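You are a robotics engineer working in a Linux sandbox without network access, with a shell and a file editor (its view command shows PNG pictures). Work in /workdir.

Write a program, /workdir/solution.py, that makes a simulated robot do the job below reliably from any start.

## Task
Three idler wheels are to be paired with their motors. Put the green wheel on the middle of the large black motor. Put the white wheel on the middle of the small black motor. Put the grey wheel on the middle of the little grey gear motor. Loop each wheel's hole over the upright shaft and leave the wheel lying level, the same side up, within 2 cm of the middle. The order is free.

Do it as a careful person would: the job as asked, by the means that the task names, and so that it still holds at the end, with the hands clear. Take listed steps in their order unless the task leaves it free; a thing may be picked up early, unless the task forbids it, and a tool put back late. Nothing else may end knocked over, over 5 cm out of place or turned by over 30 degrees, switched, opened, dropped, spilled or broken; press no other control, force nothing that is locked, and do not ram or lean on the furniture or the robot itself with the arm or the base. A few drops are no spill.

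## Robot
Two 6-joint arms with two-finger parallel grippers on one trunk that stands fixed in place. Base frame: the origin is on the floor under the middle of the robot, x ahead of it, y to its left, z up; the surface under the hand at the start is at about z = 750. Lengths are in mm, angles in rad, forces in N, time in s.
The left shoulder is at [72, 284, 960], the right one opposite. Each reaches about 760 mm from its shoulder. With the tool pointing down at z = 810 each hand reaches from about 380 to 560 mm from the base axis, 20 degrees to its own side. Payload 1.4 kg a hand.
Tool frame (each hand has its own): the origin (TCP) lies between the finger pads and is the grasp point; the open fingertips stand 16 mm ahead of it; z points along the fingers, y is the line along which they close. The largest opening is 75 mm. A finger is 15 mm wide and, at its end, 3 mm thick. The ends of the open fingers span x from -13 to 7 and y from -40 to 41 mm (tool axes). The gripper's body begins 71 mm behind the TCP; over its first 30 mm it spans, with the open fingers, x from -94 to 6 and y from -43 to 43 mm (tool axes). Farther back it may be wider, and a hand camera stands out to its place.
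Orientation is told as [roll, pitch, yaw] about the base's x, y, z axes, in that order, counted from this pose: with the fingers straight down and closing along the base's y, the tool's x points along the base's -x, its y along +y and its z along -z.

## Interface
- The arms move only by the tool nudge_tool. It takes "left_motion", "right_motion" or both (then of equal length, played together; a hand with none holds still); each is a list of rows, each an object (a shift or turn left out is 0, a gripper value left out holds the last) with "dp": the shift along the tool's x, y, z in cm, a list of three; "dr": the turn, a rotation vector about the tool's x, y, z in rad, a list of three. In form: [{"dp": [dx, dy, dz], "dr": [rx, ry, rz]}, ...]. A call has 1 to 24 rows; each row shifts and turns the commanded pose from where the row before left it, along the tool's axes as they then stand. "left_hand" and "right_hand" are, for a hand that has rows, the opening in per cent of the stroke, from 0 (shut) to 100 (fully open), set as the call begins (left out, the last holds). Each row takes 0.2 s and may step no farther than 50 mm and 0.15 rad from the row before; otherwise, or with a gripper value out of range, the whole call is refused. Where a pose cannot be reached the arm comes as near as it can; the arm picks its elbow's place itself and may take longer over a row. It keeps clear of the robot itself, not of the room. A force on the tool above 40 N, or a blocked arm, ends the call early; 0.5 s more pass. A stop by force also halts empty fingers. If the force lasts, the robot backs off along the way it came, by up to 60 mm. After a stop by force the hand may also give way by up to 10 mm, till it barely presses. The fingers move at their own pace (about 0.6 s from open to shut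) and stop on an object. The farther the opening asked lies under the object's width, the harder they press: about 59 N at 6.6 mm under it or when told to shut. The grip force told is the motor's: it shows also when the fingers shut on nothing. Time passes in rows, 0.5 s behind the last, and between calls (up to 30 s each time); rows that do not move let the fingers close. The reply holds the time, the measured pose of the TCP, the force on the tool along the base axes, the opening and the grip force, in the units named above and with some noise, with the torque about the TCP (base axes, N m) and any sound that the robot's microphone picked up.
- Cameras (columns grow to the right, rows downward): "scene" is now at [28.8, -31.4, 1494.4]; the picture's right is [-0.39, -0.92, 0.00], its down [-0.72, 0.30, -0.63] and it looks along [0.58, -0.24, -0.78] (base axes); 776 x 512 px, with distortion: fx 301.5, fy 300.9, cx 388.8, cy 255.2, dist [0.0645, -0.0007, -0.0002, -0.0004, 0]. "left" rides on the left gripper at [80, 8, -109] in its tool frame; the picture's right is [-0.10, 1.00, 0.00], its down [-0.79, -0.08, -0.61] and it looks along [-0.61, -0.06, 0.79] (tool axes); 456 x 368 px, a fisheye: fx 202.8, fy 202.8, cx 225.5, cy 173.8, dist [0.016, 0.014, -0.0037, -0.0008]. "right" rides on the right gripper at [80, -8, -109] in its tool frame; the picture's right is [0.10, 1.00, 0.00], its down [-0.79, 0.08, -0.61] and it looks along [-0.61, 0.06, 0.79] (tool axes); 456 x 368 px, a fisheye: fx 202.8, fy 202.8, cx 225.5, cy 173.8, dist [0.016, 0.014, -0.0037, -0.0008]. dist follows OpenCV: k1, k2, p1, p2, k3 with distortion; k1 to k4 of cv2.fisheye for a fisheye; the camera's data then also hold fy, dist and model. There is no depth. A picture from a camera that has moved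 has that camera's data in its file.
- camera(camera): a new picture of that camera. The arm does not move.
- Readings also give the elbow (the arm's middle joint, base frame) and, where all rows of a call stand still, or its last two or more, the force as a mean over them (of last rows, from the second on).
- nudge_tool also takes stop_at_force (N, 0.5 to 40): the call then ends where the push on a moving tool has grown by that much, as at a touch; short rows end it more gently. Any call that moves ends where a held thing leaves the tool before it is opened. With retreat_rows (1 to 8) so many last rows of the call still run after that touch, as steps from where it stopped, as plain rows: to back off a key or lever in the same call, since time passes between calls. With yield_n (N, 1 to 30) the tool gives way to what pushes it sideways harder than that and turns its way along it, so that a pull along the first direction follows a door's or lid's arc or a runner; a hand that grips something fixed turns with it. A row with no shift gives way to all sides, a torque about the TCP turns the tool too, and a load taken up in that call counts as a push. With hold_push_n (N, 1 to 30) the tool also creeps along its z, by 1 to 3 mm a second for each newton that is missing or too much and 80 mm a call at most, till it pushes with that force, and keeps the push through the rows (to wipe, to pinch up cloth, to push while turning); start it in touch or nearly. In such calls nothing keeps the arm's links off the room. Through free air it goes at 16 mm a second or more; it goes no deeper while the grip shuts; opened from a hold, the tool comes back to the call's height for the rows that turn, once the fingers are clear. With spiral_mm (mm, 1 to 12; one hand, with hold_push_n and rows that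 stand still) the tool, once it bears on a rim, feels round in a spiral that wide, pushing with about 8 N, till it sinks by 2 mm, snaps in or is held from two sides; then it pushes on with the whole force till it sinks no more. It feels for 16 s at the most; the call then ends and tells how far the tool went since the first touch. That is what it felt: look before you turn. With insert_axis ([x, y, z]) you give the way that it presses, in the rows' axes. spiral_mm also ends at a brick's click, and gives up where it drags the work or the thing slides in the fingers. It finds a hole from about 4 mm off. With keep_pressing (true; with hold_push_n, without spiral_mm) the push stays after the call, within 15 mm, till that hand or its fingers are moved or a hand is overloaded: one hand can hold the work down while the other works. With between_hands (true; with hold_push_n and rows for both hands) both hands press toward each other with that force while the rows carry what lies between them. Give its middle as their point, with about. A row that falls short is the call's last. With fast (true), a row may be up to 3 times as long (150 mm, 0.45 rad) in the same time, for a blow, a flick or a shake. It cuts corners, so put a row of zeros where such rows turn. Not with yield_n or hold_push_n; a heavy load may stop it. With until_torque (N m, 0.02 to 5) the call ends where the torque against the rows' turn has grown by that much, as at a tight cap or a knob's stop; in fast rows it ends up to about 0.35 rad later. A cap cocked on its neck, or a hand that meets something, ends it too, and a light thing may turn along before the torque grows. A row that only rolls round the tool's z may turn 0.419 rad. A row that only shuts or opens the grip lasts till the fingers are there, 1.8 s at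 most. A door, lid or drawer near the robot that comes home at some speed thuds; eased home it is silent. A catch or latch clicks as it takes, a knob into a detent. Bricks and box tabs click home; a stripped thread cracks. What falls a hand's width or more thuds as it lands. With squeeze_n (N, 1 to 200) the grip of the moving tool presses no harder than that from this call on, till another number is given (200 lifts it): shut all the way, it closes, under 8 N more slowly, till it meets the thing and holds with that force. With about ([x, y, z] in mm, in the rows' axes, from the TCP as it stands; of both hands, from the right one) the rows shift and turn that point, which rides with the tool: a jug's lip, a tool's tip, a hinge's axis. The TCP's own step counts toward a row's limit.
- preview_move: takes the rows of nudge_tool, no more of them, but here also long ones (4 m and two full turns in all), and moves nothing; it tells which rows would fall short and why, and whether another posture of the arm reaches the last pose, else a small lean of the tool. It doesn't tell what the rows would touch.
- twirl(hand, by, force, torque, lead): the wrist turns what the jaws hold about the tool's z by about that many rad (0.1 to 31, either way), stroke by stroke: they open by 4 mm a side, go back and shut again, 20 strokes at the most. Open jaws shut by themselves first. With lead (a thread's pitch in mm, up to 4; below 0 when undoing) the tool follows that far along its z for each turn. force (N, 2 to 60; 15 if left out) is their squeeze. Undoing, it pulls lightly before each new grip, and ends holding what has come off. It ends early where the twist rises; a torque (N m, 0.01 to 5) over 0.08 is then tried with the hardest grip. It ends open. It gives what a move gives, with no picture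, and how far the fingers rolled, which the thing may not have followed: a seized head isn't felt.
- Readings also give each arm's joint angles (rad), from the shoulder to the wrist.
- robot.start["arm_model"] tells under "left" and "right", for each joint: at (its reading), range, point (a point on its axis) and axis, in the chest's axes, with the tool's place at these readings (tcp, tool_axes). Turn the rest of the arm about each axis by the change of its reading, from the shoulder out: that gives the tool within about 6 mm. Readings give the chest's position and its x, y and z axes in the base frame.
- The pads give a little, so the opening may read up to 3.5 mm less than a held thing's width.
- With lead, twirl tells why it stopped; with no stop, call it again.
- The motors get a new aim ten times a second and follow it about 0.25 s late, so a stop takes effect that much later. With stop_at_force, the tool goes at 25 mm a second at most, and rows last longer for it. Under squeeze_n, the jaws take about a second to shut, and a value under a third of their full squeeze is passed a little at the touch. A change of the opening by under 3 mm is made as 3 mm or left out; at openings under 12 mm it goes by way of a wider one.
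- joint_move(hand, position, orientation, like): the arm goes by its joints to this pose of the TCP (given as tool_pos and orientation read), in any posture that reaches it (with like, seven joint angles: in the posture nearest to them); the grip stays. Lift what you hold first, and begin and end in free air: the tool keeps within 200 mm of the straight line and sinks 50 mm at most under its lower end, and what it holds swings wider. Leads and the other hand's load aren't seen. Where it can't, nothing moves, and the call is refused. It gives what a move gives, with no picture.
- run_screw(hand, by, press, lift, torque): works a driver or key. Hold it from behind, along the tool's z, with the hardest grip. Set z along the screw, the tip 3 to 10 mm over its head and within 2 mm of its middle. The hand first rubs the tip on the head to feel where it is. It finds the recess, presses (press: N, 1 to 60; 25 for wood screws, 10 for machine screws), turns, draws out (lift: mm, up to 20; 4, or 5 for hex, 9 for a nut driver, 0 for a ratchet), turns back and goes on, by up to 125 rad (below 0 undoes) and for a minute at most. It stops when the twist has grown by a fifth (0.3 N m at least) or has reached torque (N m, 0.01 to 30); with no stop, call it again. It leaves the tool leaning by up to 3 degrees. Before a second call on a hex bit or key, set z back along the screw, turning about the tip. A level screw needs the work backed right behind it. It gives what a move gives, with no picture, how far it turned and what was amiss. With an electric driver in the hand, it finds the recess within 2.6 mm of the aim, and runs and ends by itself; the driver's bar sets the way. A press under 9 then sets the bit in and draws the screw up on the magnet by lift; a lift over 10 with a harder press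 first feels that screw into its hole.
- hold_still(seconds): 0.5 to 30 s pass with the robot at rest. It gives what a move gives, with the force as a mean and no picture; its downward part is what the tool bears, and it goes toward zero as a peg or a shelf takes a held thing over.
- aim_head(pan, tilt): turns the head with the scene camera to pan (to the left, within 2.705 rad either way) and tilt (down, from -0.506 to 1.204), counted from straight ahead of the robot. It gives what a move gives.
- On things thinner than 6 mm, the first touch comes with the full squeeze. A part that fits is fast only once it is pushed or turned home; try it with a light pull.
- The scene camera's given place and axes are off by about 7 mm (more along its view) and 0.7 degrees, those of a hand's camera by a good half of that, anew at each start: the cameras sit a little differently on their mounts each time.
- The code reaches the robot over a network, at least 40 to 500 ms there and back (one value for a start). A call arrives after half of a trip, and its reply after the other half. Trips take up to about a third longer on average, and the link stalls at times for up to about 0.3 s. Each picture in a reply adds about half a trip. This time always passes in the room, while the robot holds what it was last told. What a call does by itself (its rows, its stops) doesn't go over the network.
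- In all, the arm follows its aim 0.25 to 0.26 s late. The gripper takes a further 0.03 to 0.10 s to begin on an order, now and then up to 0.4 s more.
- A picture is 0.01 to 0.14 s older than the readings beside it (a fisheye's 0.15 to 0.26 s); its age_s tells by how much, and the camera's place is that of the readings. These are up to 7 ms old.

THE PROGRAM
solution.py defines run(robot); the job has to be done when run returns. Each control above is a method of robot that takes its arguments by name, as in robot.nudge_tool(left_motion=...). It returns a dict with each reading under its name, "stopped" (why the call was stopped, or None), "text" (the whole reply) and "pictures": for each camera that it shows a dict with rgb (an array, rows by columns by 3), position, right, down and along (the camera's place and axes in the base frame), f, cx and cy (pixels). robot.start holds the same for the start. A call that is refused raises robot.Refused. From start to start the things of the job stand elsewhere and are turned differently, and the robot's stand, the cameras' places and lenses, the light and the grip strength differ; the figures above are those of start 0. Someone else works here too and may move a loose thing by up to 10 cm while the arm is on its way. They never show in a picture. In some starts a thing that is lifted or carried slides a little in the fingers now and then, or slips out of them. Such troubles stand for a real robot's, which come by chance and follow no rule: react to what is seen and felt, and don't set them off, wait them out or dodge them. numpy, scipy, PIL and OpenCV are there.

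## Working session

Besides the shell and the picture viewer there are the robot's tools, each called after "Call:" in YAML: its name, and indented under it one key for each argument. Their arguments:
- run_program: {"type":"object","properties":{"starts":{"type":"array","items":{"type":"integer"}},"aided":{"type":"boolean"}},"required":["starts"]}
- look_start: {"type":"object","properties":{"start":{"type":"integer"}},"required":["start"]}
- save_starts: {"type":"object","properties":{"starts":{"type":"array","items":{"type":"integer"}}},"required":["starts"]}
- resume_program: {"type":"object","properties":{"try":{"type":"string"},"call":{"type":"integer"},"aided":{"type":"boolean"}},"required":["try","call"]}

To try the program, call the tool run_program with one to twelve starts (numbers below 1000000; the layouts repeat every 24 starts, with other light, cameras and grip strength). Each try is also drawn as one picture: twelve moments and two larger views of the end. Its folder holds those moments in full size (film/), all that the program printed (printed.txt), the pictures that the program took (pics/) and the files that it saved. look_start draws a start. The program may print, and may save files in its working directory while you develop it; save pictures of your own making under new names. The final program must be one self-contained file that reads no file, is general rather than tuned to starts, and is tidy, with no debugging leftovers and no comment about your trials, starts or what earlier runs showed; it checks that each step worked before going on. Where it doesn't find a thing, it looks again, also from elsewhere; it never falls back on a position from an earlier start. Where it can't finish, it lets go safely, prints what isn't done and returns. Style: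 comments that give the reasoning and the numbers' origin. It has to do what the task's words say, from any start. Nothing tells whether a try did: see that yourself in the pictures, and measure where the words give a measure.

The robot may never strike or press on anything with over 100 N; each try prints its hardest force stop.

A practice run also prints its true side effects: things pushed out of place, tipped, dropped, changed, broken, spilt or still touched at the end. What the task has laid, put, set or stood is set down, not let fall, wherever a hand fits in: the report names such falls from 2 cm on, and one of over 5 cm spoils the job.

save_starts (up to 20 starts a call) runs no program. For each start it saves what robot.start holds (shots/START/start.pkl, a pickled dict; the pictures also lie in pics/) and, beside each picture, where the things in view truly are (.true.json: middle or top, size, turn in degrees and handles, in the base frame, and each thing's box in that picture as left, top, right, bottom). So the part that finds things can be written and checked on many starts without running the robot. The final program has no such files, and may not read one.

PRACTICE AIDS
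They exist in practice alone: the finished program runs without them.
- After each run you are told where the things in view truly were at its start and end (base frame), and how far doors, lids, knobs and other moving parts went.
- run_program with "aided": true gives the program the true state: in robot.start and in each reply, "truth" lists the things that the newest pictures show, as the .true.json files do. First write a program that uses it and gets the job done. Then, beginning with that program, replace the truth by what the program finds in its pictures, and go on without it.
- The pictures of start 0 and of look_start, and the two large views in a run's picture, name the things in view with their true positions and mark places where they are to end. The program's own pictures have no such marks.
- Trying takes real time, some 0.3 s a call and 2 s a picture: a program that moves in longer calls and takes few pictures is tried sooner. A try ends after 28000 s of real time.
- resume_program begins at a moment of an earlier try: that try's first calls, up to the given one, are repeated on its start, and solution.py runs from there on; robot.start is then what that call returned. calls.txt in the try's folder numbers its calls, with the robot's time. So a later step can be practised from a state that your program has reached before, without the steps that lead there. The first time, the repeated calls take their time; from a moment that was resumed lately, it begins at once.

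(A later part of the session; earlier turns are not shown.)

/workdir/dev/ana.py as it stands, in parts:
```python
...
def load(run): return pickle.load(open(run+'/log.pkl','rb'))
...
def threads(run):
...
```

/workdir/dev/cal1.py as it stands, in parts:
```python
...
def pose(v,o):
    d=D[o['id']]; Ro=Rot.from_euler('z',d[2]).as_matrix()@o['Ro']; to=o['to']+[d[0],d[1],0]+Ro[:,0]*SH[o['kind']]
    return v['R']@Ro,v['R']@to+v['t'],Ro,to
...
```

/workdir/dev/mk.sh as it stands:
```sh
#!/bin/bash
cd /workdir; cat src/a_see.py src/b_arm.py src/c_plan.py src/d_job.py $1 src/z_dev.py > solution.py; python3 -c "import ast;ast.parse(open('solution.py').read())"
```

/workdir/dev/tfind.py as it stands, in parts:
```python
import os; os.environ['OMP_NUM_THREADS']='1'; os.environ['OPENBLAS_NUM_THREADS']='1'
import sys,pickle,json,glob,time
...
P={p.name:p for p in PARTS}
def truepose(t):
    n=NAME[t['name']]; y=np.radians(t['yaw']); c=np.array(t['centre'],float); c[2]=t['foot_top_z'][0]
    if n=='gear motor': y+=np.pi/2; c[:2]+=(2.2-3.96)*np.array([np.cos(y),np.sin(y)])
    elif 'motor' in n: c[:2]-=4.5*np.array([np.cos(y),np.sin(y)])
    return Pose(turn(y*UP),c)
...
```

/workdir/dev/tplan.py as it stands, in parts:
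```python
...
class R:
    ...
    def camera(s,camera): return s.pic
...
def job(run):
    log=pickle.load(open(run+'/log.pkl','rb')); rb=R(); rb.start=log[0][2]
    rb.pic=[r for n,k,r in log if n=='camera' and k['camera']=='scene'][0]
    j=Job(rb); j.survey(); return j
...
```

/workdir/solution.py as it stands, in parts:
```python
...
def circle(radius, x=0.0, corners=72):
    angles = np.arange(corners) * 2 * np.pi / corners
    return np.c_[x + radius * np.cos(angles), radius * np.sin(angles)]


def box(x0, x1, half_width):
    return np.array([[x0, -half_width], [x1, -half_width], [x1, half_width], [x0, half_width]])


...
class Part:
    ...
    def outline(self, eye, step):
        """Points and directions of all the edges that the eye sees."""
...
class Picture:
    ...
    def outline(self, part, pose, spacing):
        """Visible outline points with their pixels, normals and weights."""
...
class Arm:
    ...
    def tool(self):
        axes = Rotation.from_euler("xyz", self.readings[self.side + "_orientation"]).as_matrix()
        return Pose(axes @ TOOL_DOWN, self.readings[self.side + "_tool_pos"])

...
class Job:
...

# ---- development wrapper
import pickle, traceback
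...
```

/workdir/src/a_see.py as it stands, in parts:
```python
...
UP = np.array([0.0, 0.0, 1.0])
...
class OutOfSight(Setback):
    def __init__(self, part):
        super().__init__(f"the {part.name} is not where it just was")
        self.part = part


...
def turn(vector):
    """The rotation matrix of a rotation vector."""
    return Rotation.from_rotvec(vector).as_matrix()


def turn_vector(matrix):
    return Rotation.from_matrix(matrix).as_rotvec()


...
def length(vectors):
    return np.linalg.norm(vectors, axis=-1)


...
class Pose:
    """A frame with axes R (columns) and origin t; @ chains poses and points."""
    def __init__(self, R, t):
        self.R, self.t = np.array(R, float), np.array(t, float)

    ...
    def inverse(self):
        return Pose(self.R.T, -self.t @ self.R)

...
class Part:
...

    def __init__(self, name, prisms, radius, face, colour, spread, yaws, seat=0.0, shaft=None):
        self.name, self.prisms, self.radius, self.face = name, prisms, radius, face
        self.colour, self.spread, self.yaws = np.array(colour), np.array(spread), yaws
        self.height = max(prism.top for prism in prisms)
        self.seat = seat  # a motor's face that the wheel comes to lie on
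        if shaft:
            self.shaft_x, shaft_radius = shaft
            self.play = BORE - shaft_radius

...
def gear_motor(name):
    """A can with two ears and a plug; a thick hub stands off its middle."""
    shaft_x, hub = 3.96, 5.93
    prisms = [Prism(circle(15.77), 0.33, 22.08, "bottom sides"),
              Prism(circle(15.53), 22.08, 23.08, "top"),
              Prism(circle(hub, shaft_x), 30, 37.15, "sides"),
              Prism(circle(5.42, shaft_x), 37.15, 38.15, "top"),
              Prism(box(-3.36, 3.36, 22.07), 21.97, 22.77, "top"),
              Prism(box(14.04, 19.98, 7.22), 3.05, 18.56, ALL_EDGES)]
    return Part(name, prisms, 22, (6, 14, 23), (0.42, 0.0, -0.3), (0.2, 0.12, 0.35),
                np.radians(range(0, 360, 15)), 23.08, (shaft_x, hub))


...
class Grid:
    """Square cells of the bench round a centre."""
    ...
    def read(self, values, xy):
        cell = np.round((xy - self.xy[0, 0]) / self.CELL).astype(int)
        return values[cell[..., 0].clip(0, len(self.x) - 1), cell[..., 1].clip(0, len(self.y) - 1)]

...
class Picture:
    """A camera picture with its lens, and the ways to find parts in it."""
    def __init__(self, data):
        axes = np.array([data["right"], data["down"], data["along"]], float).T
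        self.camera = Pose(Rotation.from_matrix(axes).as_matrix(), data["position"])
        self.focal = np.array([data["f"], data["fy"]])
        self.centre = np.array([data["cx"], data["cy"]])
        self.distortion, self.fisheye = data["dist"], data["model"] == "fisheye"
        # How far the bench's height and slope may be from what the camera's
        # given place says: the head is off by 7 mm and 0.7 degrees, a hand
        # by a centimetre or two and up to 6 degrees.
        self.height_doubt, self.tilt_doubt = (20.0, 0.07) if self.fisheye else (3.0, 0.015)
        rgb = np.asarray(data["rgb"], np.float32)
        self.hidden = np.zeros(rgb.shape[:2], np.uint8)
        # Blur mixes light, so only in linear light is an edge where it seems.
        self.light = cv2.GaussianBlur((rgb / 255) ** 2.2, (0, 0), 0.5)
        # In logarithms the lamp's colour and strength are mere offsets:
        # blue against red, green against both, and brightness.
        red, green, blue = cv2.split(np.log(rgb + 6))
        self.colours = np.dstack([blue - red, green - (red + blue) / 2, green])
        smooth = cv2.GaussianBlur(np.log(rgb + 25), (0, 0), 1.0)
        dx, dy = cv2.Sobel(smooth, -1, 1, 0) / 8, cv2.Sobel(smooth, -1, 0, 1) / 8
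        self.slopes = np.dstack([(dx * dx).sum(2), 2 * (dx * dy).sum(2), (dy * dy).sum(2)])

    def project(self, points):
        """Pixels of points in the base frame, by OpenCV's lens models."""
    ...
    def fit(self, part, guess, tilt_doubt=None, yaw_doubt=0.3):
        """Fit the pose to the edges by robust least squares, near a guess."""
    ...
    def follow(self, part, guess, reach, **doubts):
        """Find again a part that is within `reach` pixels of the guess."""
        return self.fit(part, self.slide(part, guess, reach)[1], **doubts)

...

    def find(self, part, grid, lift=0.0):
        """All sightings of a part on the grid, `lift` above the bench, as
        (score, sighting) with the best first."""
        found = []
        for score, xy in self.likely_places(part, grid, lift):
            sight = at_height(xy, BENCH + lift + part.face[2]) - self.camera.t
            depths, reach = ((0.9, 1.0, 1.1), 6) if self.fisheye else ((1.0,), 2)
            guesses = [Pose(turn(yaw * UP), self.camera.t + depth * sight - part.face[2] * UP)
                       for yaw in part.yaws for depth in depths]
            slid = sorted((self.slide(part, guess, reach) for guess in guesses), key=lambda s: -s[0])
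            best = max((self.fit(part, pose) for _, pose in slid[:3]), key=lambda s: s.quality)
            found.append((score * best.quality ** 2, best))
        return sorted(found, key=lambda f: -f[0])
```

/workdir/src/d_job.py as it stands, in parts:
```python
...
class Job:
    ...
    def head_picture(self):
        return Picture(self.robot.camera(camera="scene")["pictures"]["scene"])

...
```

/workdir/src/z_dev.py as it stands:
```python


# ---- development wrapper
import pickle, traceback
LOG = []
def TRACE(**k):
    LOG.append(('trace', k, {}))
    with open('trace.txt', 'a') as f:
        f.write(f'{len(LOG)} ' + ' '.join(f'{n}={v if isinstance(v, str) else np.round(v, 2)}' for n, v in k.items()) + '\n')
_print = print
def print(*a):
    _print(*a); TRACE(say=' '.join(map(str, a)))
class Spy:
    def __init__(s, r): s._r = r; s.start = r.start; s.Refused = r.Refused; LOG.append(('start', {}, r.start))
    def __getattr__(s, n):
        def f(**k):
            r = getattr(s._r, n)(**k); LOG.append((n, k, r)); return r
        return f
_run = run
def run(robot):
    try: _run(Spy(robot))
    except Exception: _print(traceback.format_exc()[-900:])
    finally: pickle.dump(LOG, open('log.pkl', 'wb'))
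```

```bash
cd /workdir && cat > dev/thr.py <<'E'
import sys; sys.path.insert(0,'dev')
from ana import *
run=sys.argv[1]; a,b=int(sys.argv[2]),int(sys.argv[3])
prev=None
for i,w,side,k,true,pic in threads(run):
    if a<=i<=b:
        j=np.array(pic[side+'_joint angles']) if side+'_joint angles' in pic else None
        dj='' if prev is None or j is None else ' dj '+' '.join(f'{x:4.0f}' for x in (j-prev)[[0,1,3,4,5]]*1000); prev=j
        print(f"{i} t{k['tries']} over{k['over']:5.1f} as {k['aside'][0]:5.1f} {k['aside'][1]:5.1f} true {true[0]:4.0f} {true[1]:4.0f} pr{k['pressed']:4.1f}{dj}")
E
python3 dev/thr.py runs/014_start25 167 480
```

```text
198 t0 over 29.8 as  -1.3   1.6 true   -9   -1 pr 0.0
201 t0 over 23.7 as  -1.4   0.9 true   -9   -2 pr 0.0
204 t0 over 18.9 as   0.4  -0.4 true   -7   -2 pr 0.0
207 t0 over 16.8 as  -0.8  -1.4 true   -8   -4 pr 0.0
210 t0 over 15.6 as  -0.4  -1.6 true   -8   -4 pr 0.0
213 t0 over 14.2 as   0.4  -1.6 true   -7   -3 pr 0.0
216 t0 over 12.9 as   1.6  -1.7 true   -7   -3 pr 0.0
219 t0 over  9.3 as   2.6  -1.5 true   -6   -4 pr 0.0
222 t0 over  7.7 as  -0.7  -0.2 true   -9   -2 pr 0.0
225 t0 over  2.2 as  -2.3  -0.2 true  -10   -2 pr 0.0
228 t0 over  0.8 as  -2.9  -0.2 true  -11   -2 pr 0.1
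231 t0 over  1.0 as  -4.4  -0.4 true  -12   -2 pr 4.6
234 t0 over  1.3 as  -5.5  -0.3 true  -14   -2 pr 9.4
239 t1 over 27.0 as   3.2   0.5 true   -4   -0 pr 0.0
242 t1 over 33.2 as  -0.3   1.3 true   -8   -0 pr 0.0
245 t1 over 35.1 as  -3.9   1.1 true  -11   -0 pr 0.0
248 t1 over 24.6 as   0.2   1.3 true   -7   -0 pr 0.0
251 t1 over 23.9 as  -1.1   1.0 true   -9    0 pr 0.0
254 t1 over 20.5 as   0.3   1.6 true   -7   -0 pr 0.0
257 t1 over 19.5 as   0.6   1.4 true   -7   -0 pr 0.0
260 t1 over 19.6 as   1.3   0.5 true   -7   -1 pr 0.0
263 t1 over 18.3 as   1.1  -0.7 true   -7   -2 pr 0.0
266 t1 over 16.9 as   1.4  -0.9 true   -7   -2 pr 0.0
269 t1 over 18.3 as  -1.9  -0.8 true  -10   -2 pr 0.0
272 t1 over 18.3 as  -1.4  -0.9 true  -10   -2 pr 0.0
275 t1 over 14.3 as   0.2  -0.9 true   -8   -2 pr 0.0
278 t1 over 15.1 as  -1.8  -1.0 true  -10   -2 pr 0.0
281 t1 over  7.1 as  -1.9  -1.1 true  -10   -2 pr 0.0
284 t1 over  2.5 as  -0.4  -1.1 true   -8   -2 pr 0.0
287 t1 over  0.5 as   0.2  -1.1 true   -8   -2 pr 0.0
290 t1 over  0.7 as  -1.7  -0.9 true   -9   -2 pr 4.2
293 t1 over  0.9 as  -2.6  -0.9 true  -10   -3 pr 8.5
297 t2 over 20.9 as   6.0  -0.1 true   -2   -2 pr 0.0
300 t2 over 36.0 as  -4.3   0.1 true  -11   -1 pr 0.0
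303 t2 over 28.6 as  -1.2   0.6 true   -9   -1 pr 0.0
306 t2 over 26.6 as  -2.5   0.5 true  -10   -1 pr 0.0
309 t2 over 17.0 as   1.1   0.6 true   -7   -1 pr 0.0
312 t2 over 17.0 as   1.5   0.4 true   -7   -1 pr 0.0
315 t2 over  6.3 as   1.7   0.3 true   -6   -1 pr 0.0
318 t2 over  3.1 as   1.2   0.2 true   -6   -1 pr 0.0
321 t2 over  1.6 as   0.4  -0.1 true   -7   -1 pr 0.0
324 t2 over  0.6 as  -1.2  -0.1 true   -9   -1 pr 4.1
327 t2 over  0.6 as  -3.2  -0.1 true  -11   -1 pr 8.2
331 t3 over 23.5 as   2.6   0.5 true   -5   -1 pr 0.0
334 t3 over 27.5 as   0.3   0.6 true   -8   -1 pr 0.0
337 t3 over 29.4 as  -3.2   0.4 true  -11   -2 pr 0.0
340 t3 over 23.3 as  -2.4   0.3 true  -10   -2 pr 0.0
343 t3 over 19.7 as  -2.1   0.4 true  -10   -2 pr 0.0
346 t3 over 12.9 as   0.4   0.1 true   -8   -2 pr 0.0
349 t3 over  5.0 as  -0.9  -0.2 true   -8   -2 pr 0.0
352 t3 over  4.4 as  -1.2  -0.3 true   -9   -3 pr 0.0
355 t3 over  0.6 as  -0.3  -0.2 true   -7   -2 pr 0.0
358 t3 over  0.5 as  -1.3  -0.3 true   -8   -2 pr 4.0
361 t3 over  0.9 as  -3.0  -0.6 true  -11   -2 pr 8.4
366 t4 over 24.9 as   5.6  -0.2 true   -3   -1 pr 0.0
369 t4 over 36.0 as  -1.2  -0.1 true   -9   -2 pr 0.0
372 t4 over 36.6 as  -3.6   0.0 true  -11   -1 pr 0.0
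375 t4 over 27.6 as  -0.4   0.2 true   -8   -1 pr 0.0
378 t4 over 21.7 as  -0.9   0.4 true   -9   -2 pr 0.0
381 t4 over 15.7 as   0.3   0.1 true   -8   -1 pr 0.0
384 t4 over  6.8 as  -0.6   0.1 true   -8   -1 pr 0.0
387 t4 over  0.7 as  -2.6  -0.3 true  -10   -1 pr 4.2
390 t4 over  1.0 as  -4.5  -0.5 true  -12   -2 pr 8.7
395 t5 over 23.8 as   5.1   0.2 true   -3   -1 pr 0.0
398 t5 over 34.5 as  -2.0  -0.1 true  -10   -2 pr 0.0
401 t5 over 31.0 as  -2.5  -0.3 true  -10   -2 pr 0.0
404 t5 over 27.4 as  -1.6   0.0 true  -10   -2 pr 0.0
407 t5 over 23.1 as  -1.8  -0.5 true  -10   -2 pr 0.0
410 t5 over 19.6 as  -0.1   0.1 true   -8   -1 pr 0.0
413 t5 over 15.1 as  -0.1  -0.3 true   -8   -1 pr 0.0
416 t5 over  7.8 as   0.7  -0.4 true   -7   -1 pr 0.0
419 t5 over  0.8 as  -2.6  -0.6 true  -10   -1 pr 4.3
422 t5 over  1.0 as  -6.0  -0.6 true  -13   -3 pr 8.8
427 t6 over 26.3 as   4.9  -0.0 true   -3   -1 pr 0.0
430 t6 over 38.0 as  -1.2  -0.1 true  -10   -2 pr 0.0
433 t6 over 39.1 as  -4.0   0.0 true  -12   -2 pr 0.0
436 t6 over 29.2 as  -1.1   0.2 true   -9   -2 pr 0.0
439 t6 over 25.7 as  -1.1  -0.3 true   -9   -2 pr 0.0
442 t6 over 18.0 as  -0.3  -0.1 true   -8   -1 pr 0.0
445 t6 over 10.9 as  -0.8  -0.5 true   -9   -2 pr 0.0
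448 t6 over 10.0 as  -1.0  -0.4 true   -8   -1 pr 0.0
451 t6 over  5.5 as   0.2  -0.4 true   -7   -1 pr 0.0
454 t6 over  0.7 as  -1.8  -0.4 true   -9   -1 pr 4.2
457 t6 over  1.0 as  -4.5  -0.4 true  -12   -2 pr 8.7
462 t7 over 26.0 as   6.9   0.4 true   -1   -1 pr 0.0
465 t7 over 45.4 as  -5.6   0.1 true  -13   -2 pr 0.0
468 t7 over 30.7 as   0.8   0.8 true   -7   -2 pr 0.0
471 t7 over 31.4 as  -1.5   0.5 true   -9   -2 pr 0.0
474 t7 over 22.5 as  -1.0   0.6 true   -9   -2 pr 0.0
477 t7 over 18.7 as   0.3   0.6 true   -7   -2 pr 0.0
```

```bash
cd /workdir && cat > dev/ov.py <<'E'
# overlay: python3 dev/ov.py run idx...  (raw crops + fitted outlines from TRACE(fit))
import sys; sys.path.insert(0,'dev')
from ana import *
run=sys.argv[1]; log=load(run); ims=[]
for i in map(int,sys.argv[2:]):
    while log[i][0]!='camera': i-=1
    r=log[i][2]; cam=log[i][1]['camera']; im=np.asarray(r['pictures'][cam]['rgb'])
    c=im[90:300,110:340] if cam!='scene' else im[100:450,200:583]
    c=cv2.resize((255*(c/255.)**0.7).astype(np.uint8),(690,630),interpolation=cv2.INTER_CUBIC); cv2.putText(c,str(i),(5,20),0,.7,(255,0,0),2); ims.append(c)
    print(i,[(t['name'],t['centre'],t.get('yaw'),t.get('pivot')) for t in r.get('truth',[]) if 'gear' in t['name'] or 'grey' in t['name']])
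if len(ims)%2: ims.append(ims[0]*0)
cv2.imwrite('dev/m1.png',np.vstack([np.hstack(ims[i:i+2]) for i in range(0,len(ims),2)])[:,:,::-1])
E
python3 dev/ov.py runs/014_start25 198 355
```

```text
197 [('grey idler wheel', [680.0, 131.0, 824.0], 154.0, None), ('small gear motor', [673.0, 133.0, 763.0], 83.0, None), ('gear motor shaft', [671.0, 133.0, 783.0], None, [671.0, 133.0, 777.0])]
354 [('grey idler wheel', [678.0, 133.0, 795.0], 155.0, None), ('small gear motor', [673.0, 133.0, 763.0], 83.0, None), ('gear motor shaft', [671.0, 133.0, 783.0], None, [671.0, 133.0, 777.0])]
```

View /workdir/dev/m1.png

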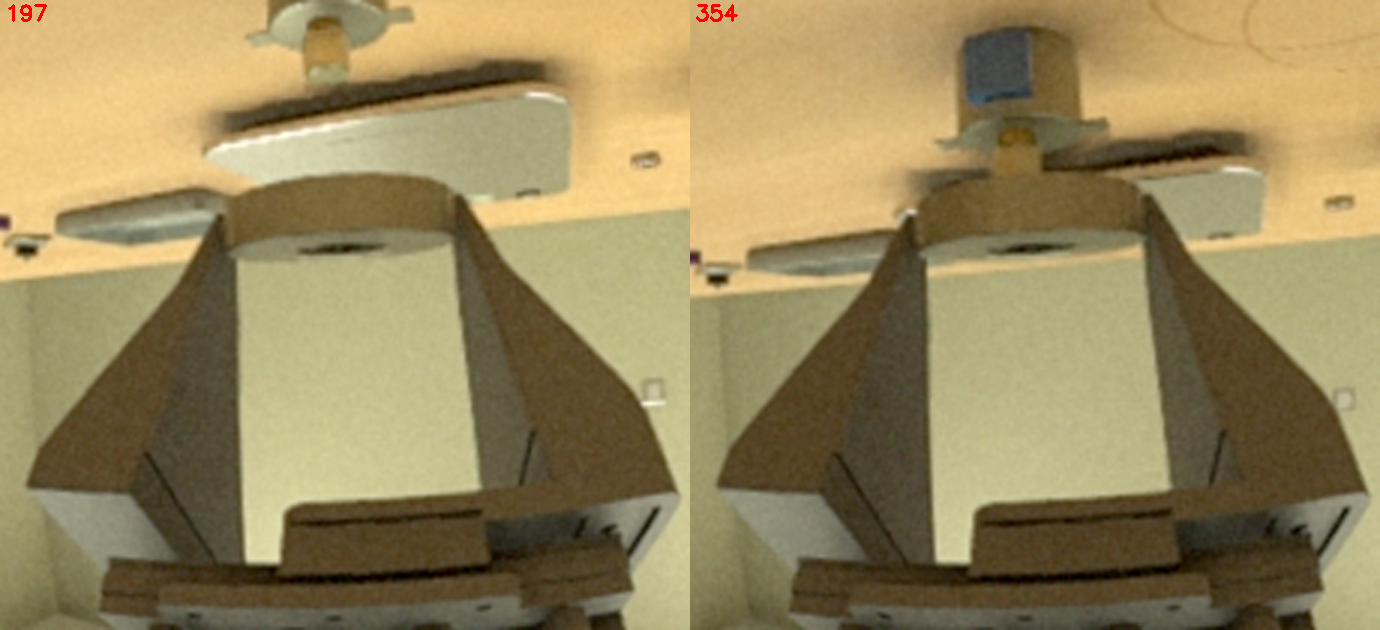

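```bash
cd /workdir && python3 - <<'E'
s=open('src/a_see.py').read()
s=s.replace('''    def __init__(self, name, prisms, radius, face, colour, spread, yaws, seat=0.0, shaft=None):
        self.name, self.prisms, self.radius, self.face = name, prisms, radius, face
''','''    def __init__(self, name, prisms, radius, face, colour, spread, yaws,
                 seat=0.0, shaft=None, plug=None):
        self.name, self.prisms, self.radius, self.face = name, prisms, radius, face
        self.plug = plug  # a point in a blue plug that tells which way round the part stands
''')
s=s.replace("np.radians(range(0, 360, 15)), 23.08, (shaft_x, hub))","np.radians(range(0, 360, 15)), 23.08, (shaft_x, hub), (18.0, 0.0, 12.0))")
s=s.replace('''            best = max((self.fit(part, pose) for _, pose in slid[:3]), key=lambda s: s.quality)
''','''            best = max((self.fit(part, pose) for _, pose in slid[:3]), key=lambda s: s.quality)
            if part.plug:
                best = self.right_way_round(part, best)
''')
s=s.replace('''    def find(self, part, grid, lift=0.0):''','''    def right_way_round(self, part, sighting):
        """Seen along its hub's offset, the gear motor has nearly the same
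        outline when turned half round; its plug tells the two apart."""
        def merit(seen):
            pixels = self.project(seen.pose @ [part.plug, [0, 0, part.seat]]).astype(np.float32)
            plug, can = (cv2.getRectSubPix(self.colours[..., 0], (3, 3), pixel.tolist()).mean() for pixel in pixels)
            return seen.quality + 0.4 * np.clip(plug - can - 0.2, 0, 0.6)

        turned = sighting.pose @ Pose(turn(np.pi * UP), [0, 0, 0])
        return max(sighting, self.follow(part, turned, 2), key=merit)

    def find(self, part, grid, lift=0.0):''')
open('src/a_see.py','w').write(s)
E
cat > dev/tgear.py <<'E'
import sys; sys.path.insert(0,'dev')
from ana import *
G=P['gear motor']
rows=[]
for run in sys.argv[1:]:
    log=load(run); n_=0; lastc=None
    for i,(n,k,r) in enumerate(log):
        if n!='camera' or k['camera']=='scene': continue
        t=[t for t in r.get('truth',[]) if t['name']=='small gear motor']
        gw=[t for t in r.get('truth',[]) if t['name']=='grey idler wheel']
        if not t: continue
        tp=truepose(t[0]); c=np.array(r['pictures'][k['camera']]['position'])
        if length(c-tp.t)>330 or c[2]<870 or (gw and length(np.array(gw[0]['centre'])-tp.t)<70): continue
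        if lastc is not None and length(c-lastc)<25: continue
        lastc=c; n_+=1
        if n_>6: break
        pic=Picture(r['pictures'][k['camera']]); res=[]
        for plug in (None,(18.,0,12.)):
            G.plug=plug; f=[x for x in pic.find(G,Grid(tp.t,60,60)) if length(x[1].pose.t[:2]-tp.t[:2])<45]
            if not f: res.append('   --   '); continue
            p=f[0][1].pose; e=np.degrees(turn_vector(tp.R.T@p.R)[2])
            px=pic.project(p@[(18.,0,12.),[0,0,G.seat]]).astype(np.float32)
            a,b=(cv2.getRectSubPix(pic.colours[...,0],(3,3),x.tolist()).mean() for x in px)
            res.append(f's{f[0][0]:.2f} q{f[0][1].quality:.2f} e{e:4.0f} b{a-b:5.2f}')
        view=np.degrees(np.arctan2(*(tp.inverse()@c)[[1,0]]))
        print(run[5:],i,f'd{length(c-tp.t):.0f} view{view:5.0f}',' | '.join(res))
E
python3 dev/tgear.py runs/014* runs/012* runs/011* | awk '{print}' | head -90
```

```text
014_start25 192 d267 view   -8 s0.51 q0.86 e   0 b 1.23 | s0.51 q0.86 e   0 b 1.23
014_start25 195 d183 view  -11 s0.45 q0.86 e   0 b 1.32 | s0.45 q0.86 e   0 b 1.32
014_start25 527 d258 view  -34 s0.45 q0.86 e  -1 b 1.14 | s0.45 q0.86 e  -1 b 1.14
014_start25 530 d189 view  -40 s0.43 q0.87 e  -0 b 0.88 | s0.43 q0.87 e  -0 b 0.88
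014_start26 52 d329 view -171 s0.63 q0.92 e   1 b 0.03 | s0.63 q0.92 e   1 b 0.03
014_start26 55 d304 view -163 s0.62 q0.94 e   1 b 0.09 | s0.62 q0.94 e   1 b 0.09
014_start26 63 d290 view -164 s0.61 q0.91 e   5 b 0.16 | s0.61 q0.91 e   5 b 0.16
014_start26 101 d269 view   91 s0.54 q0.92 e  -0 b 0.44 | s0.54 q0.92 e  -0 b 0.44
014_start26 120 d250 view   90 s0.40 q0.82 e   1 b 0.70 | s0.40 q0.82 e   1 b 0.70
014_start26 123 d205 view   91 s0.45 q0.88 e   0 b 1.03 | s0.45 q0.88 e   0 b 1.03
014_start28 40 d329 view  124 s0.55 q0.86 e  -4 b 0.08 | s0.55 q0.86 e  -4 b 0.08
014_start28 52 d317 view  124 s0.61 q0.89 e  -4 b 0.00 | s0.61 q0.89 e  -4 b 0.00
014_start28 81 d295 view  118    --    |    --   
014_start28 170 d248 view   44 s0.52 q0.86 e  -0 b 1.31 | s0.52 q0.86 e  -0 b 1.31
014_start29 11 d302 view   12 s0.46 q0.82 e  -0 b 1.30 | s0.46 q0.82 e  -0 b 1.30
014_start29 33 d235 view    4 s0.53 q0.83 e  -2 b 1.15 | s0.53 q0.83 e  -2 b 1.15
014_start29 36 d212 view   12 s0.48 q0.82 e  -1 b 1.02 | s0.48 q0.82 e  -1 b 1.02
014_start29 41 d192 view   12 s0.48 q0.82 e  -1 b 0.99 | s0.48 q0.82 e  -1 b 0.99
014_start29 50 d172 view   12 s0.45 q0.82 e  -1 b 0.97 | s0.45 q0.82 e  -1 b 0.97
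014_start29 148 d326 view  -24 s0.39 q0.75 e  -1 b 1.10 | s0.39 q0.75 e  -1 b 1.10
014_start30 15 d275 view -107    --    |    --   
014_start30 35 d232 view -112    --    |    --   
014_start30 57 d235 view  -62 s0.45 q0.86 e   0 b 1.10 | s0.45 q0.86 e   0 b 1.10
014_start30 60 d197 view  -62 s0.45 q0.88 e   0 b 0.96 | s0.45 q0.88 e   0 b 0.96
014_start31 33 d294 view   36 s0.50 q0.89 e  -2 b 1.11 | s0.50 q0.89 e  -2 b 1.11
014_start31 55 d266 view   48 s0.53 q0.89 e  -3 b 0.80 | s0.53 q0.89 e  -3 b 0.80
014_start31 58 d237 view   59 s0.49 q0.87 e  -3 b 0.83 | s0.49 q0.87 e  -3 b 0.83
014_start31 69 d219 view   58 s0.51 q0.88 e  -3 b 0.81 | s0.51 q0.88 e  -3 b 0.81
014_start31 127 d252 view  -43 s0.38 q0.81 e  -1 b 0.99 | s0.38 q0.81 e  -1 b 0.99
014_start31 130 d195 view  -46 s0.36 q0.81 e  -1 b 0.88 | s0.36 q0.81 e  -1 b 0.88
014_start32 105 d313 view  138 s0.46 q0.77 e  18 b 0.12 | s0.46 q0.77 e  18 b 0.12
014_start32 195 d242 view  158 s0.61 q0.93 e   1 b 0.27 | s0.61 q0.93 e   1 b 0.27
014_start32 198 d187 view  155 s0.64 q0.95 e   1 b 0.41 | s0.64 q0.95 e   1 b 0.41
014_start33 105 d327 view  141 s0.39 q0.79 e   2 b 0.24 | s0.39 q0.79 e   2 b 0.24
014_start33 127 d249 view  147 s0.57 q0.91 e  -1 b 0.22 | s0.57 q0.91 e  -1 b 0.22
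014_start33 130 d194 view  139 s0.40 q0.82 e   0 b 0.33 | s0.40 q0.82 e   0 b 0.33
014_start38 11 d259 view   -1 s0.49 q0.87 e   2 b 1.42 | s0.49 q0.87 e   2 b 1.42
014_start38 33 d257 view   46 s0.37 q0.80 e   1 b 1.10 | s0.37 q0.80 e   1 b 1.10
014_start38 36 d202 view   43 s0.35 q0.82 e   1 b 1.31 | s0.35 q0.82 e   1 b 1.31
014_start51 85 d266 view -136 s0.65 q0.94 e   2 b 0.28 | s0.65 q0.94 e   2 b 0.28
014_start51 88 d241 view -128 s0.59 q0.92 e   0 b 0.31 | s0.59 q0.92 e   0 b 0.31
014_start51 93 d223 view -129 s0.61 q0.92 e   1 b 0.25 | s0.61 q0.92 e   1 b 0.25
014_start51 132 d236 view -117    --    |    --   
014_start51 221 d247 view -161 s0.57 q0.91 e   0 b 0.04 | s0.57 q0.91 e   0 b 0.04
014_start51 224 d200 view -166 s0.61 q0.92 e  -0 b-0.02 | s0.61 q0.92 e  -0 b-0.02
012_start0 35 d310 view   60 s0.48 q0.81 e  -1 b 0.70 | s0.48 q0.81 e  -1 b 0.70
012_start0 43 d299 view   60 s0.44 q0.77 e  -1 b 0.77 | s0.44 q0.77 e  -1 b 0.77
012_start0 97 d257 view  -38 s0.43 q0.83 e   4 b 1.13 | s0.43 q0.83 e   4 b 1.13
012_start14 11 d223 view    6 s0.43 q0.84 e   1 b 1.36 | s0.43 q0.84 e   1 b 1.36
012_start14 29 d245 view   46 s0.38 q0.81 e   1 b 1.14 | s0.38 q0.81 e   1 b 1.14
012_start14 32 d202 view   41 s0.39 q0.83 e   1 b 1.21 | s0.39 q0.83 e   1 b 1.21
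012_start3 32 d281 view -137 s0.61 q0.92 e  -0 b 0.22 | s0.61 q0.92 e  -0 b 0.22
012_start3 35 d244 view -126 s0.47 q0.90 e   0 b 0.30 | s0.47 q0.90 e   0 b 0.30
012_start3 43 d222 view -128 s0.52 q0.92 e   0 b 0.28 | s0.52 q0.92 e   0 b 0.28
012_start3 79 d287 view -115    --    |    --   
012_start3 101 d285 view  -99    --    |    --   
012_start7 31 d272 view   47 s0.49 q0.89 e  -3 b 0.99 | s0.49 q0.89 e  -3 b 0.99
012_start7 34 d236 view   58 s0.47 q0.87 e  -3 b 0.86 | s0.47 q0.87 e  -3 b 0.86
012_start7 42 d216 view   59 s0.57 q0.93 e  -3 b 0.81 | s0.57 q0.93 e  -3 b 0.81
012_start7 109 d302 view    2 s0.55 q0.90 e  -3 b 1.35 | s0.55 q0.90 e  -3 b 1.35
012_start7 112 d247 view   -5 s0.58 q0.94 e  -3 b 1.67 | s0.58 q0.94 e  -3 b 1.67
012_start7 127 d254 view   14 s0.55 q0.89 e  -3 b 1.28 | s0.55 q0.89 e  -3 b 1.28
011_start20 21 d301 view  116 s0.59 q0.92 e  -1 b 0.14 | s0.59 q0.92 e  -1 b 0.14
011_start20 110 d277 view   93 s0.41 q0.81 e   1 b 0.46 | s0.41 q0.81 e   1 b 0.46
011_start20 125 d252 view  100 s0.56 q0.90 e  -0 b 0.69 | s0.56 q0.90 e  -0 b 0.69
011_start20 128 d192 view  100 s0.52 q0.91 e   0 b 0.84 | s0.52 q0.91 e   0 b 0.84
011_start20 219 d217 view   97 s0.56 q0.88 e   1 b 0.90 | s0.56 q0.88 e   1 b 0.90
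011_start20 281 d265 view  117 s0.44 q0.85 e   1 b 0.53 | s0.44 q0.85 e   1 b 0.53
```

```bash
cd /workdir && cat > dev/replay.py <<'E'
import os; os.environ['OMP_NUM_THREADS']='1'; os.environ['OPENBLAS_NUM_THREADS']='1'
import pickle,sys,types,numpy as np,cv2
np.set_printoptions(precision=2,suppress=True,linewidth=200)
class Done(BaseException): pass
class Fake:
    class Refused(Exception): pass
    def __init__(s,log,upto): s.log=log; s.i=0; s.start=log[0][2]; s.upto=upto
    def __getattr__(s,n):
        def f(**k):
            while True:
                s.i+=1
                if s.i>=min(len(s.log),s.upto): raise Done
                if s.log[s.i][0]!='trace': break
            if s.log[s.i][0]!=n: print('DIVERGED',s.i,n,s.log[s.i][0]); raise Done
            return s.log[s.i][2]
        return f
def prepare(run,upto=10**9,src=None):
    log=pickle.load(open(run+'/log.pkl','rb'))
    text=open(src or run+'/solution.py').read().split('# ---- development wrapper')[0]
    M=types.ModuleType('M'); M.TRACE=lambda **k:None; exec(text,M.__dict__)
    return M,Fake(log,upto)
def go(M,rb):
    try: M.run(rb)
    except Done: pass
def draw(M,rb,pic,fits,box=(60,300,110,340),z=3):
    r=rb.log[rb.i][2]; im=np.asarray(r['pictures'][rb.log[rb.i][1]['camera']]['rgb'])[box[0]:box[1],box[2]:box[3]]
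    c=cv2.resize((255*(im/255.)**0.7).astype(np.uint8),None,fx=z,fy=z,interpolation=cv2.INTER_CUBIC)
    for part,pose in fits:
        pts,_=part.outline(pose.inverse()@pic.camera.t,1.5)
        for u,v in (pic.project(pose@pts)-[box[2],box[0]]+.5)*z: cv2.circle(c,(int(u),int(v)),0,(255,0,0),1)
    cv2.putText(c,str(rb.i),(5,20),0,.7,(255,0,0),2); return c
def save(ims,n=2,name='dev/m1.png'):
    ims=list(ims)
    while len(ims)%n: ims.append(ims[0]*0)
    cv2.imwrite(name,np.vstack([np.hstack(ims[i:i+n]) for i in range(0,len(ims),n)])[:,:,::-1])
E
cat > dev/rp1.py <<'E'
import sys; sys.path.insert(0,'dev')
from replay import *
run=sys.argv[1]; a,b=int(sys.argv[2]),int(sys.argv[3]); show=list(map(int,sys.argv[4:]))
M,rb=prepare(run,b); ims=[]; fits={}
tr=M.Job.track
def track(s,pic,part,pose,reach,**k):
    seen=pic.follow(part,pose,reach,**k); p=seen.pose
    if rb.i>=a:
        arm=[x for x in s.arms if x.side==rb.log[rb.i][1]['camera']][0]; g=arm.tool.inverse()@p
        print(rb.i,part.name,f'q{seen.quality:.2f}','tool',g.t,'up',g.up,'base',p.t,'yaw',round(np.degrees(np.arctan2(p.R[1,0],p.R[0,0]))),'gap',arm.gap)
        fits.setdefault(rb.i,[]).append((part,p))
        if rb.i in show: fits['im',rb.i]=draw(M,rb,pic,fits[rb.i])
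    return tr(s,pic,part,pose,reach,**k)
M.Job.track=track
go(M,rb)
if show: save([fits['im',i] for i in show])
E
python3 dev/rp1.py runs/014_start25 170 206 189 203
```

```text
The white wheel lies on the small motor.
The green wheel lies on the large motor.
Setback: the grey wheel is not where it just was.
173 grey wheel q0.97 tool [40.76  3.4  53.44] up [-0.71  0.   -0.7 ] base [429.85 276.8  750.29] yaw -6 gap 75.0
176 grey wheel q0.97 tool [28.66 -0.56 27.74] up [-0.72 -0.   -0.69] base [428.61 276.71 750.42] yaw -5 gap 75.0
179 grey wheel q0.98 tool [13.06 -0.91 19.98] up [-0.72  0.01 -0.69] base [427.12 276.55 749.94] yaw -1 gap 75.0
182 grey wheel q0.97 tool [ 6.58 -0.23 18.11] up [-0.71  0.   -0.7 ] base [427.18 276.42 750.33] yaw -5 gap 75.0
185 grey wheel q0.92 tool [ 5.53  0.07 18.48] up [-0.71 -0.   -0.7 ] base [427.72 276.08 750.23] yaw -7 gap 54.8
192 grey wheel q0.87 tool [ 5.   -0.17 18.42] up [-0.71 -0.   -0.7 ] base [597.87 138.68 866.49] yaw -19 gap 54.8
195 grey wheel q0.86 tool [ 5.1  -0.15 18.76] up [-0.71 -0.   -0.7 ] base [683.19 126.73 839.82] yaw -22 gap 54.8
195 gear motor q0.76 tool [72.37  2.42 73.83] up [-0.72  0.   -0.7 ] base [678.99 130.93 753.05] yaw -6 gap 54.8
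197 grey wheel q0.89 tool [ 5.5  -0.25 18.31] up [-0.71 -0.   -0.7 ] base [680.34 129.91 820.64] yaw -25 gap 54.8
197 gear motor q0.74 tool [57.33  0.52 62.5 ] up [-0.71  0.   -0.7 ] base [677.2  131.22 752.61] yaw -8 gap 54.8
200 grey wheel q0.89 tool [ 5.33  0.12 18.61] up [-0.71 -0.   -0.7 ] base [680.82 130.36 814.39] yaw -23 gap 54.8
200 gear motor q0.74 tool [53.12  0.41 58.25] up [-0.71  0.   -0.7 ] base [677.22 131.35 752.41] yaw -9 gap 54.8
203 grey wheel q0.86 tool [ 4.84 -0.33 18.81] up [-0.71 -0.   -0.7 ] base [679.27 131.9  810.06] yaw -23 gap 54.8
203 gear motor q0.72 tool [47.61 -1.28 56.8 ] up [-0.71 -0.   -0.71] base [677.16 131.14 752.89] yaw -8 gap 54.8Traceback (most recent call last):
  File "/workdir/dev/rp1.py", line 16, in <module>
    if show: save([fits['im',i] for i in show])
                   ~~~~^^^^^^^^
KeyError: ('im', 189)
```

```bash
cd /workdir && dev/mk.sh && sed -i 's/M,rb=prepare(run,b);/M,rb=prepare(run,b,os.environ.get("SRC"));/' dev/rp1.py && SRC=solution.py python3 dev/rp1.py runs/014_start25 190 200 | grep gear
cat > dev/rp2.py <<'E'
# log every find() in a range
import sys; sys.path.insert(0,'dev')
from replay import *
run=sys.argv[1]; a,b=int(sys.argv[2]),int(sys.argv[3]); show=list(map(int,sys.argv[4:]))
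M,rb=prepare(run,b,os.environ.get('SRC')); fits={}; ims={}
fd=M.Picture.find
def find(s,part,grid,lift=0.):
    f=fd(s,part,grid,lift)
    if rb.i>=a:
        cam=rb.log[rb.i][1]['camera']
        print(rb.i,cam,part.name,' | '.join(f'{sc:.2f} q{x.quality:.2f} {x.pose.t.round()}' for sc,x in f[:2]))
        if f: fits.setdefault(rb.i,[]).append((part,f[0][1].pose))
        if rb.i in show: ims[rb.i]=draw(M,rb,s,fits.get(rb.i,[]),(0,368,0,456) if cam!='scene' else (100,468,100,556),1.6)
    return f
M.Picture.find=find
go(M,rb)
if show: save([ims[i] for i in show])
E
python3 dev/rp2.py runs/014_start26 205 242; python3 dev/rp2.py runs/014_start51 0 17
```

```text
195 gear motor q0.86 tool [72.38  2.4  73.95] up [-0.72  0.01 -0.7 ] base [679.07 130.89 752.96] yaw 173 gap 54.8
197 gear motor q0.86 tool [57.25  0.59 62.68] up [-0.71 -0.01 -0.7 ] base [677.39 131.24 752.54] yaw 173 gap 54.8
Setback: the white wheel is not where it just was.
The white wheel lies on the small motor.
The grey wheel lies on the gear motor.
219 right large motor 0.19 q0.67 [ 372. -279.  749.] | 0.05 q0.36 [ 351. -273.  752.]
221 right large motor 0.26 q0.73 [ 377. -274.  750.] | 0.01 q0.19 [ 294. -660.  751.]
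225 right large motor 0.21 q0.66 [ 372. -279.  749.] | 0.02 q0.29 [ 505. -441.  741.]
227 right large motor 0.29 q0.76 [ 377. -274.  750.] | 0.01 q0.14 [ 285. -672.  750.]
231 right large motor 0.19 q0.62 [ 372. -278.  748.] | 0.02 q0.31 [ 519. -438.  740.]
233 right large motor 0.28 q0.74 [ 377. -274.  751.] | 0.01 q0.18 [ 288. -664.  749.]
237 right large motor 0.22 q0.70 [ 372. -278.  749.] | 0.01 q0.27 [ 503. -429.  744.]
239 right large motor 0.27 q0.75 [ 376. -274.  752.] | 0.01 q0.14 [ 285. -673.  750.]
Setback: the large motor is not to be reached with this grip.
8 scene green wheel 0.88 q0.99 [623. 304. 750.]
8 scene white wheel 0.80 q0.93 [410. 414. 749.] | 0.02 q0.27 [764. 586. 755.]
8 scene grey wheel 0.69 q0.89 [250. 367. 750.] | 0.17 q0.63 [ 788. -213.  750.]
8 scene large motor 0.45 q0.73 [568. 132. 750.] | 0.02 q0.17 [156. 441. 750.]
8 scene small motor 0.49 q0.76 [541. 399. 751.] | 0.01 q0.15 [167. 455. 751.]
8 scene gear motor 0.63 q0.87 [493. 530. 750.] | 0.11 q0.44 [252. 347. 750.]
14 left white wheel 0.85 q0.94 [407. 420. 753.] | 0.01 q0.17 [414. 449. 733.]
15 scene green wheel 0.88 q0.99 [622. 303. 752.]
15 scene white wheel 0.54 q0.86 [410. 414. 749.] | 0.04 q0.37 [732. 621. 753.]
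15 scene grey wheel 0.71 q0.90 [250. 367. 750.] | 0.15 q0.60 [ 788. -213.  750.]
15 scene large motor 0.49 q0.77 [568. 132. 750.] | 0.01 q0.13 [156. 441. 751.]
15 scene small motor 0.51 q0.76 [541. 399. 750.] | 0.02 q0.18 [169. 458. 749.]
15 scene gear motor 0.26 q0.68 [ 771. -204.  754.] | 0.11 q0.44 [252. 347. 749.]
The gear motor has been moved.
Setback: the bench has changed on the way to the white wheel.
```

```bash
cd /workdir && python3 dev/rp2.py runs/014_start26 205 222 219 221 >/dev/null
```

```text
(no output)
```

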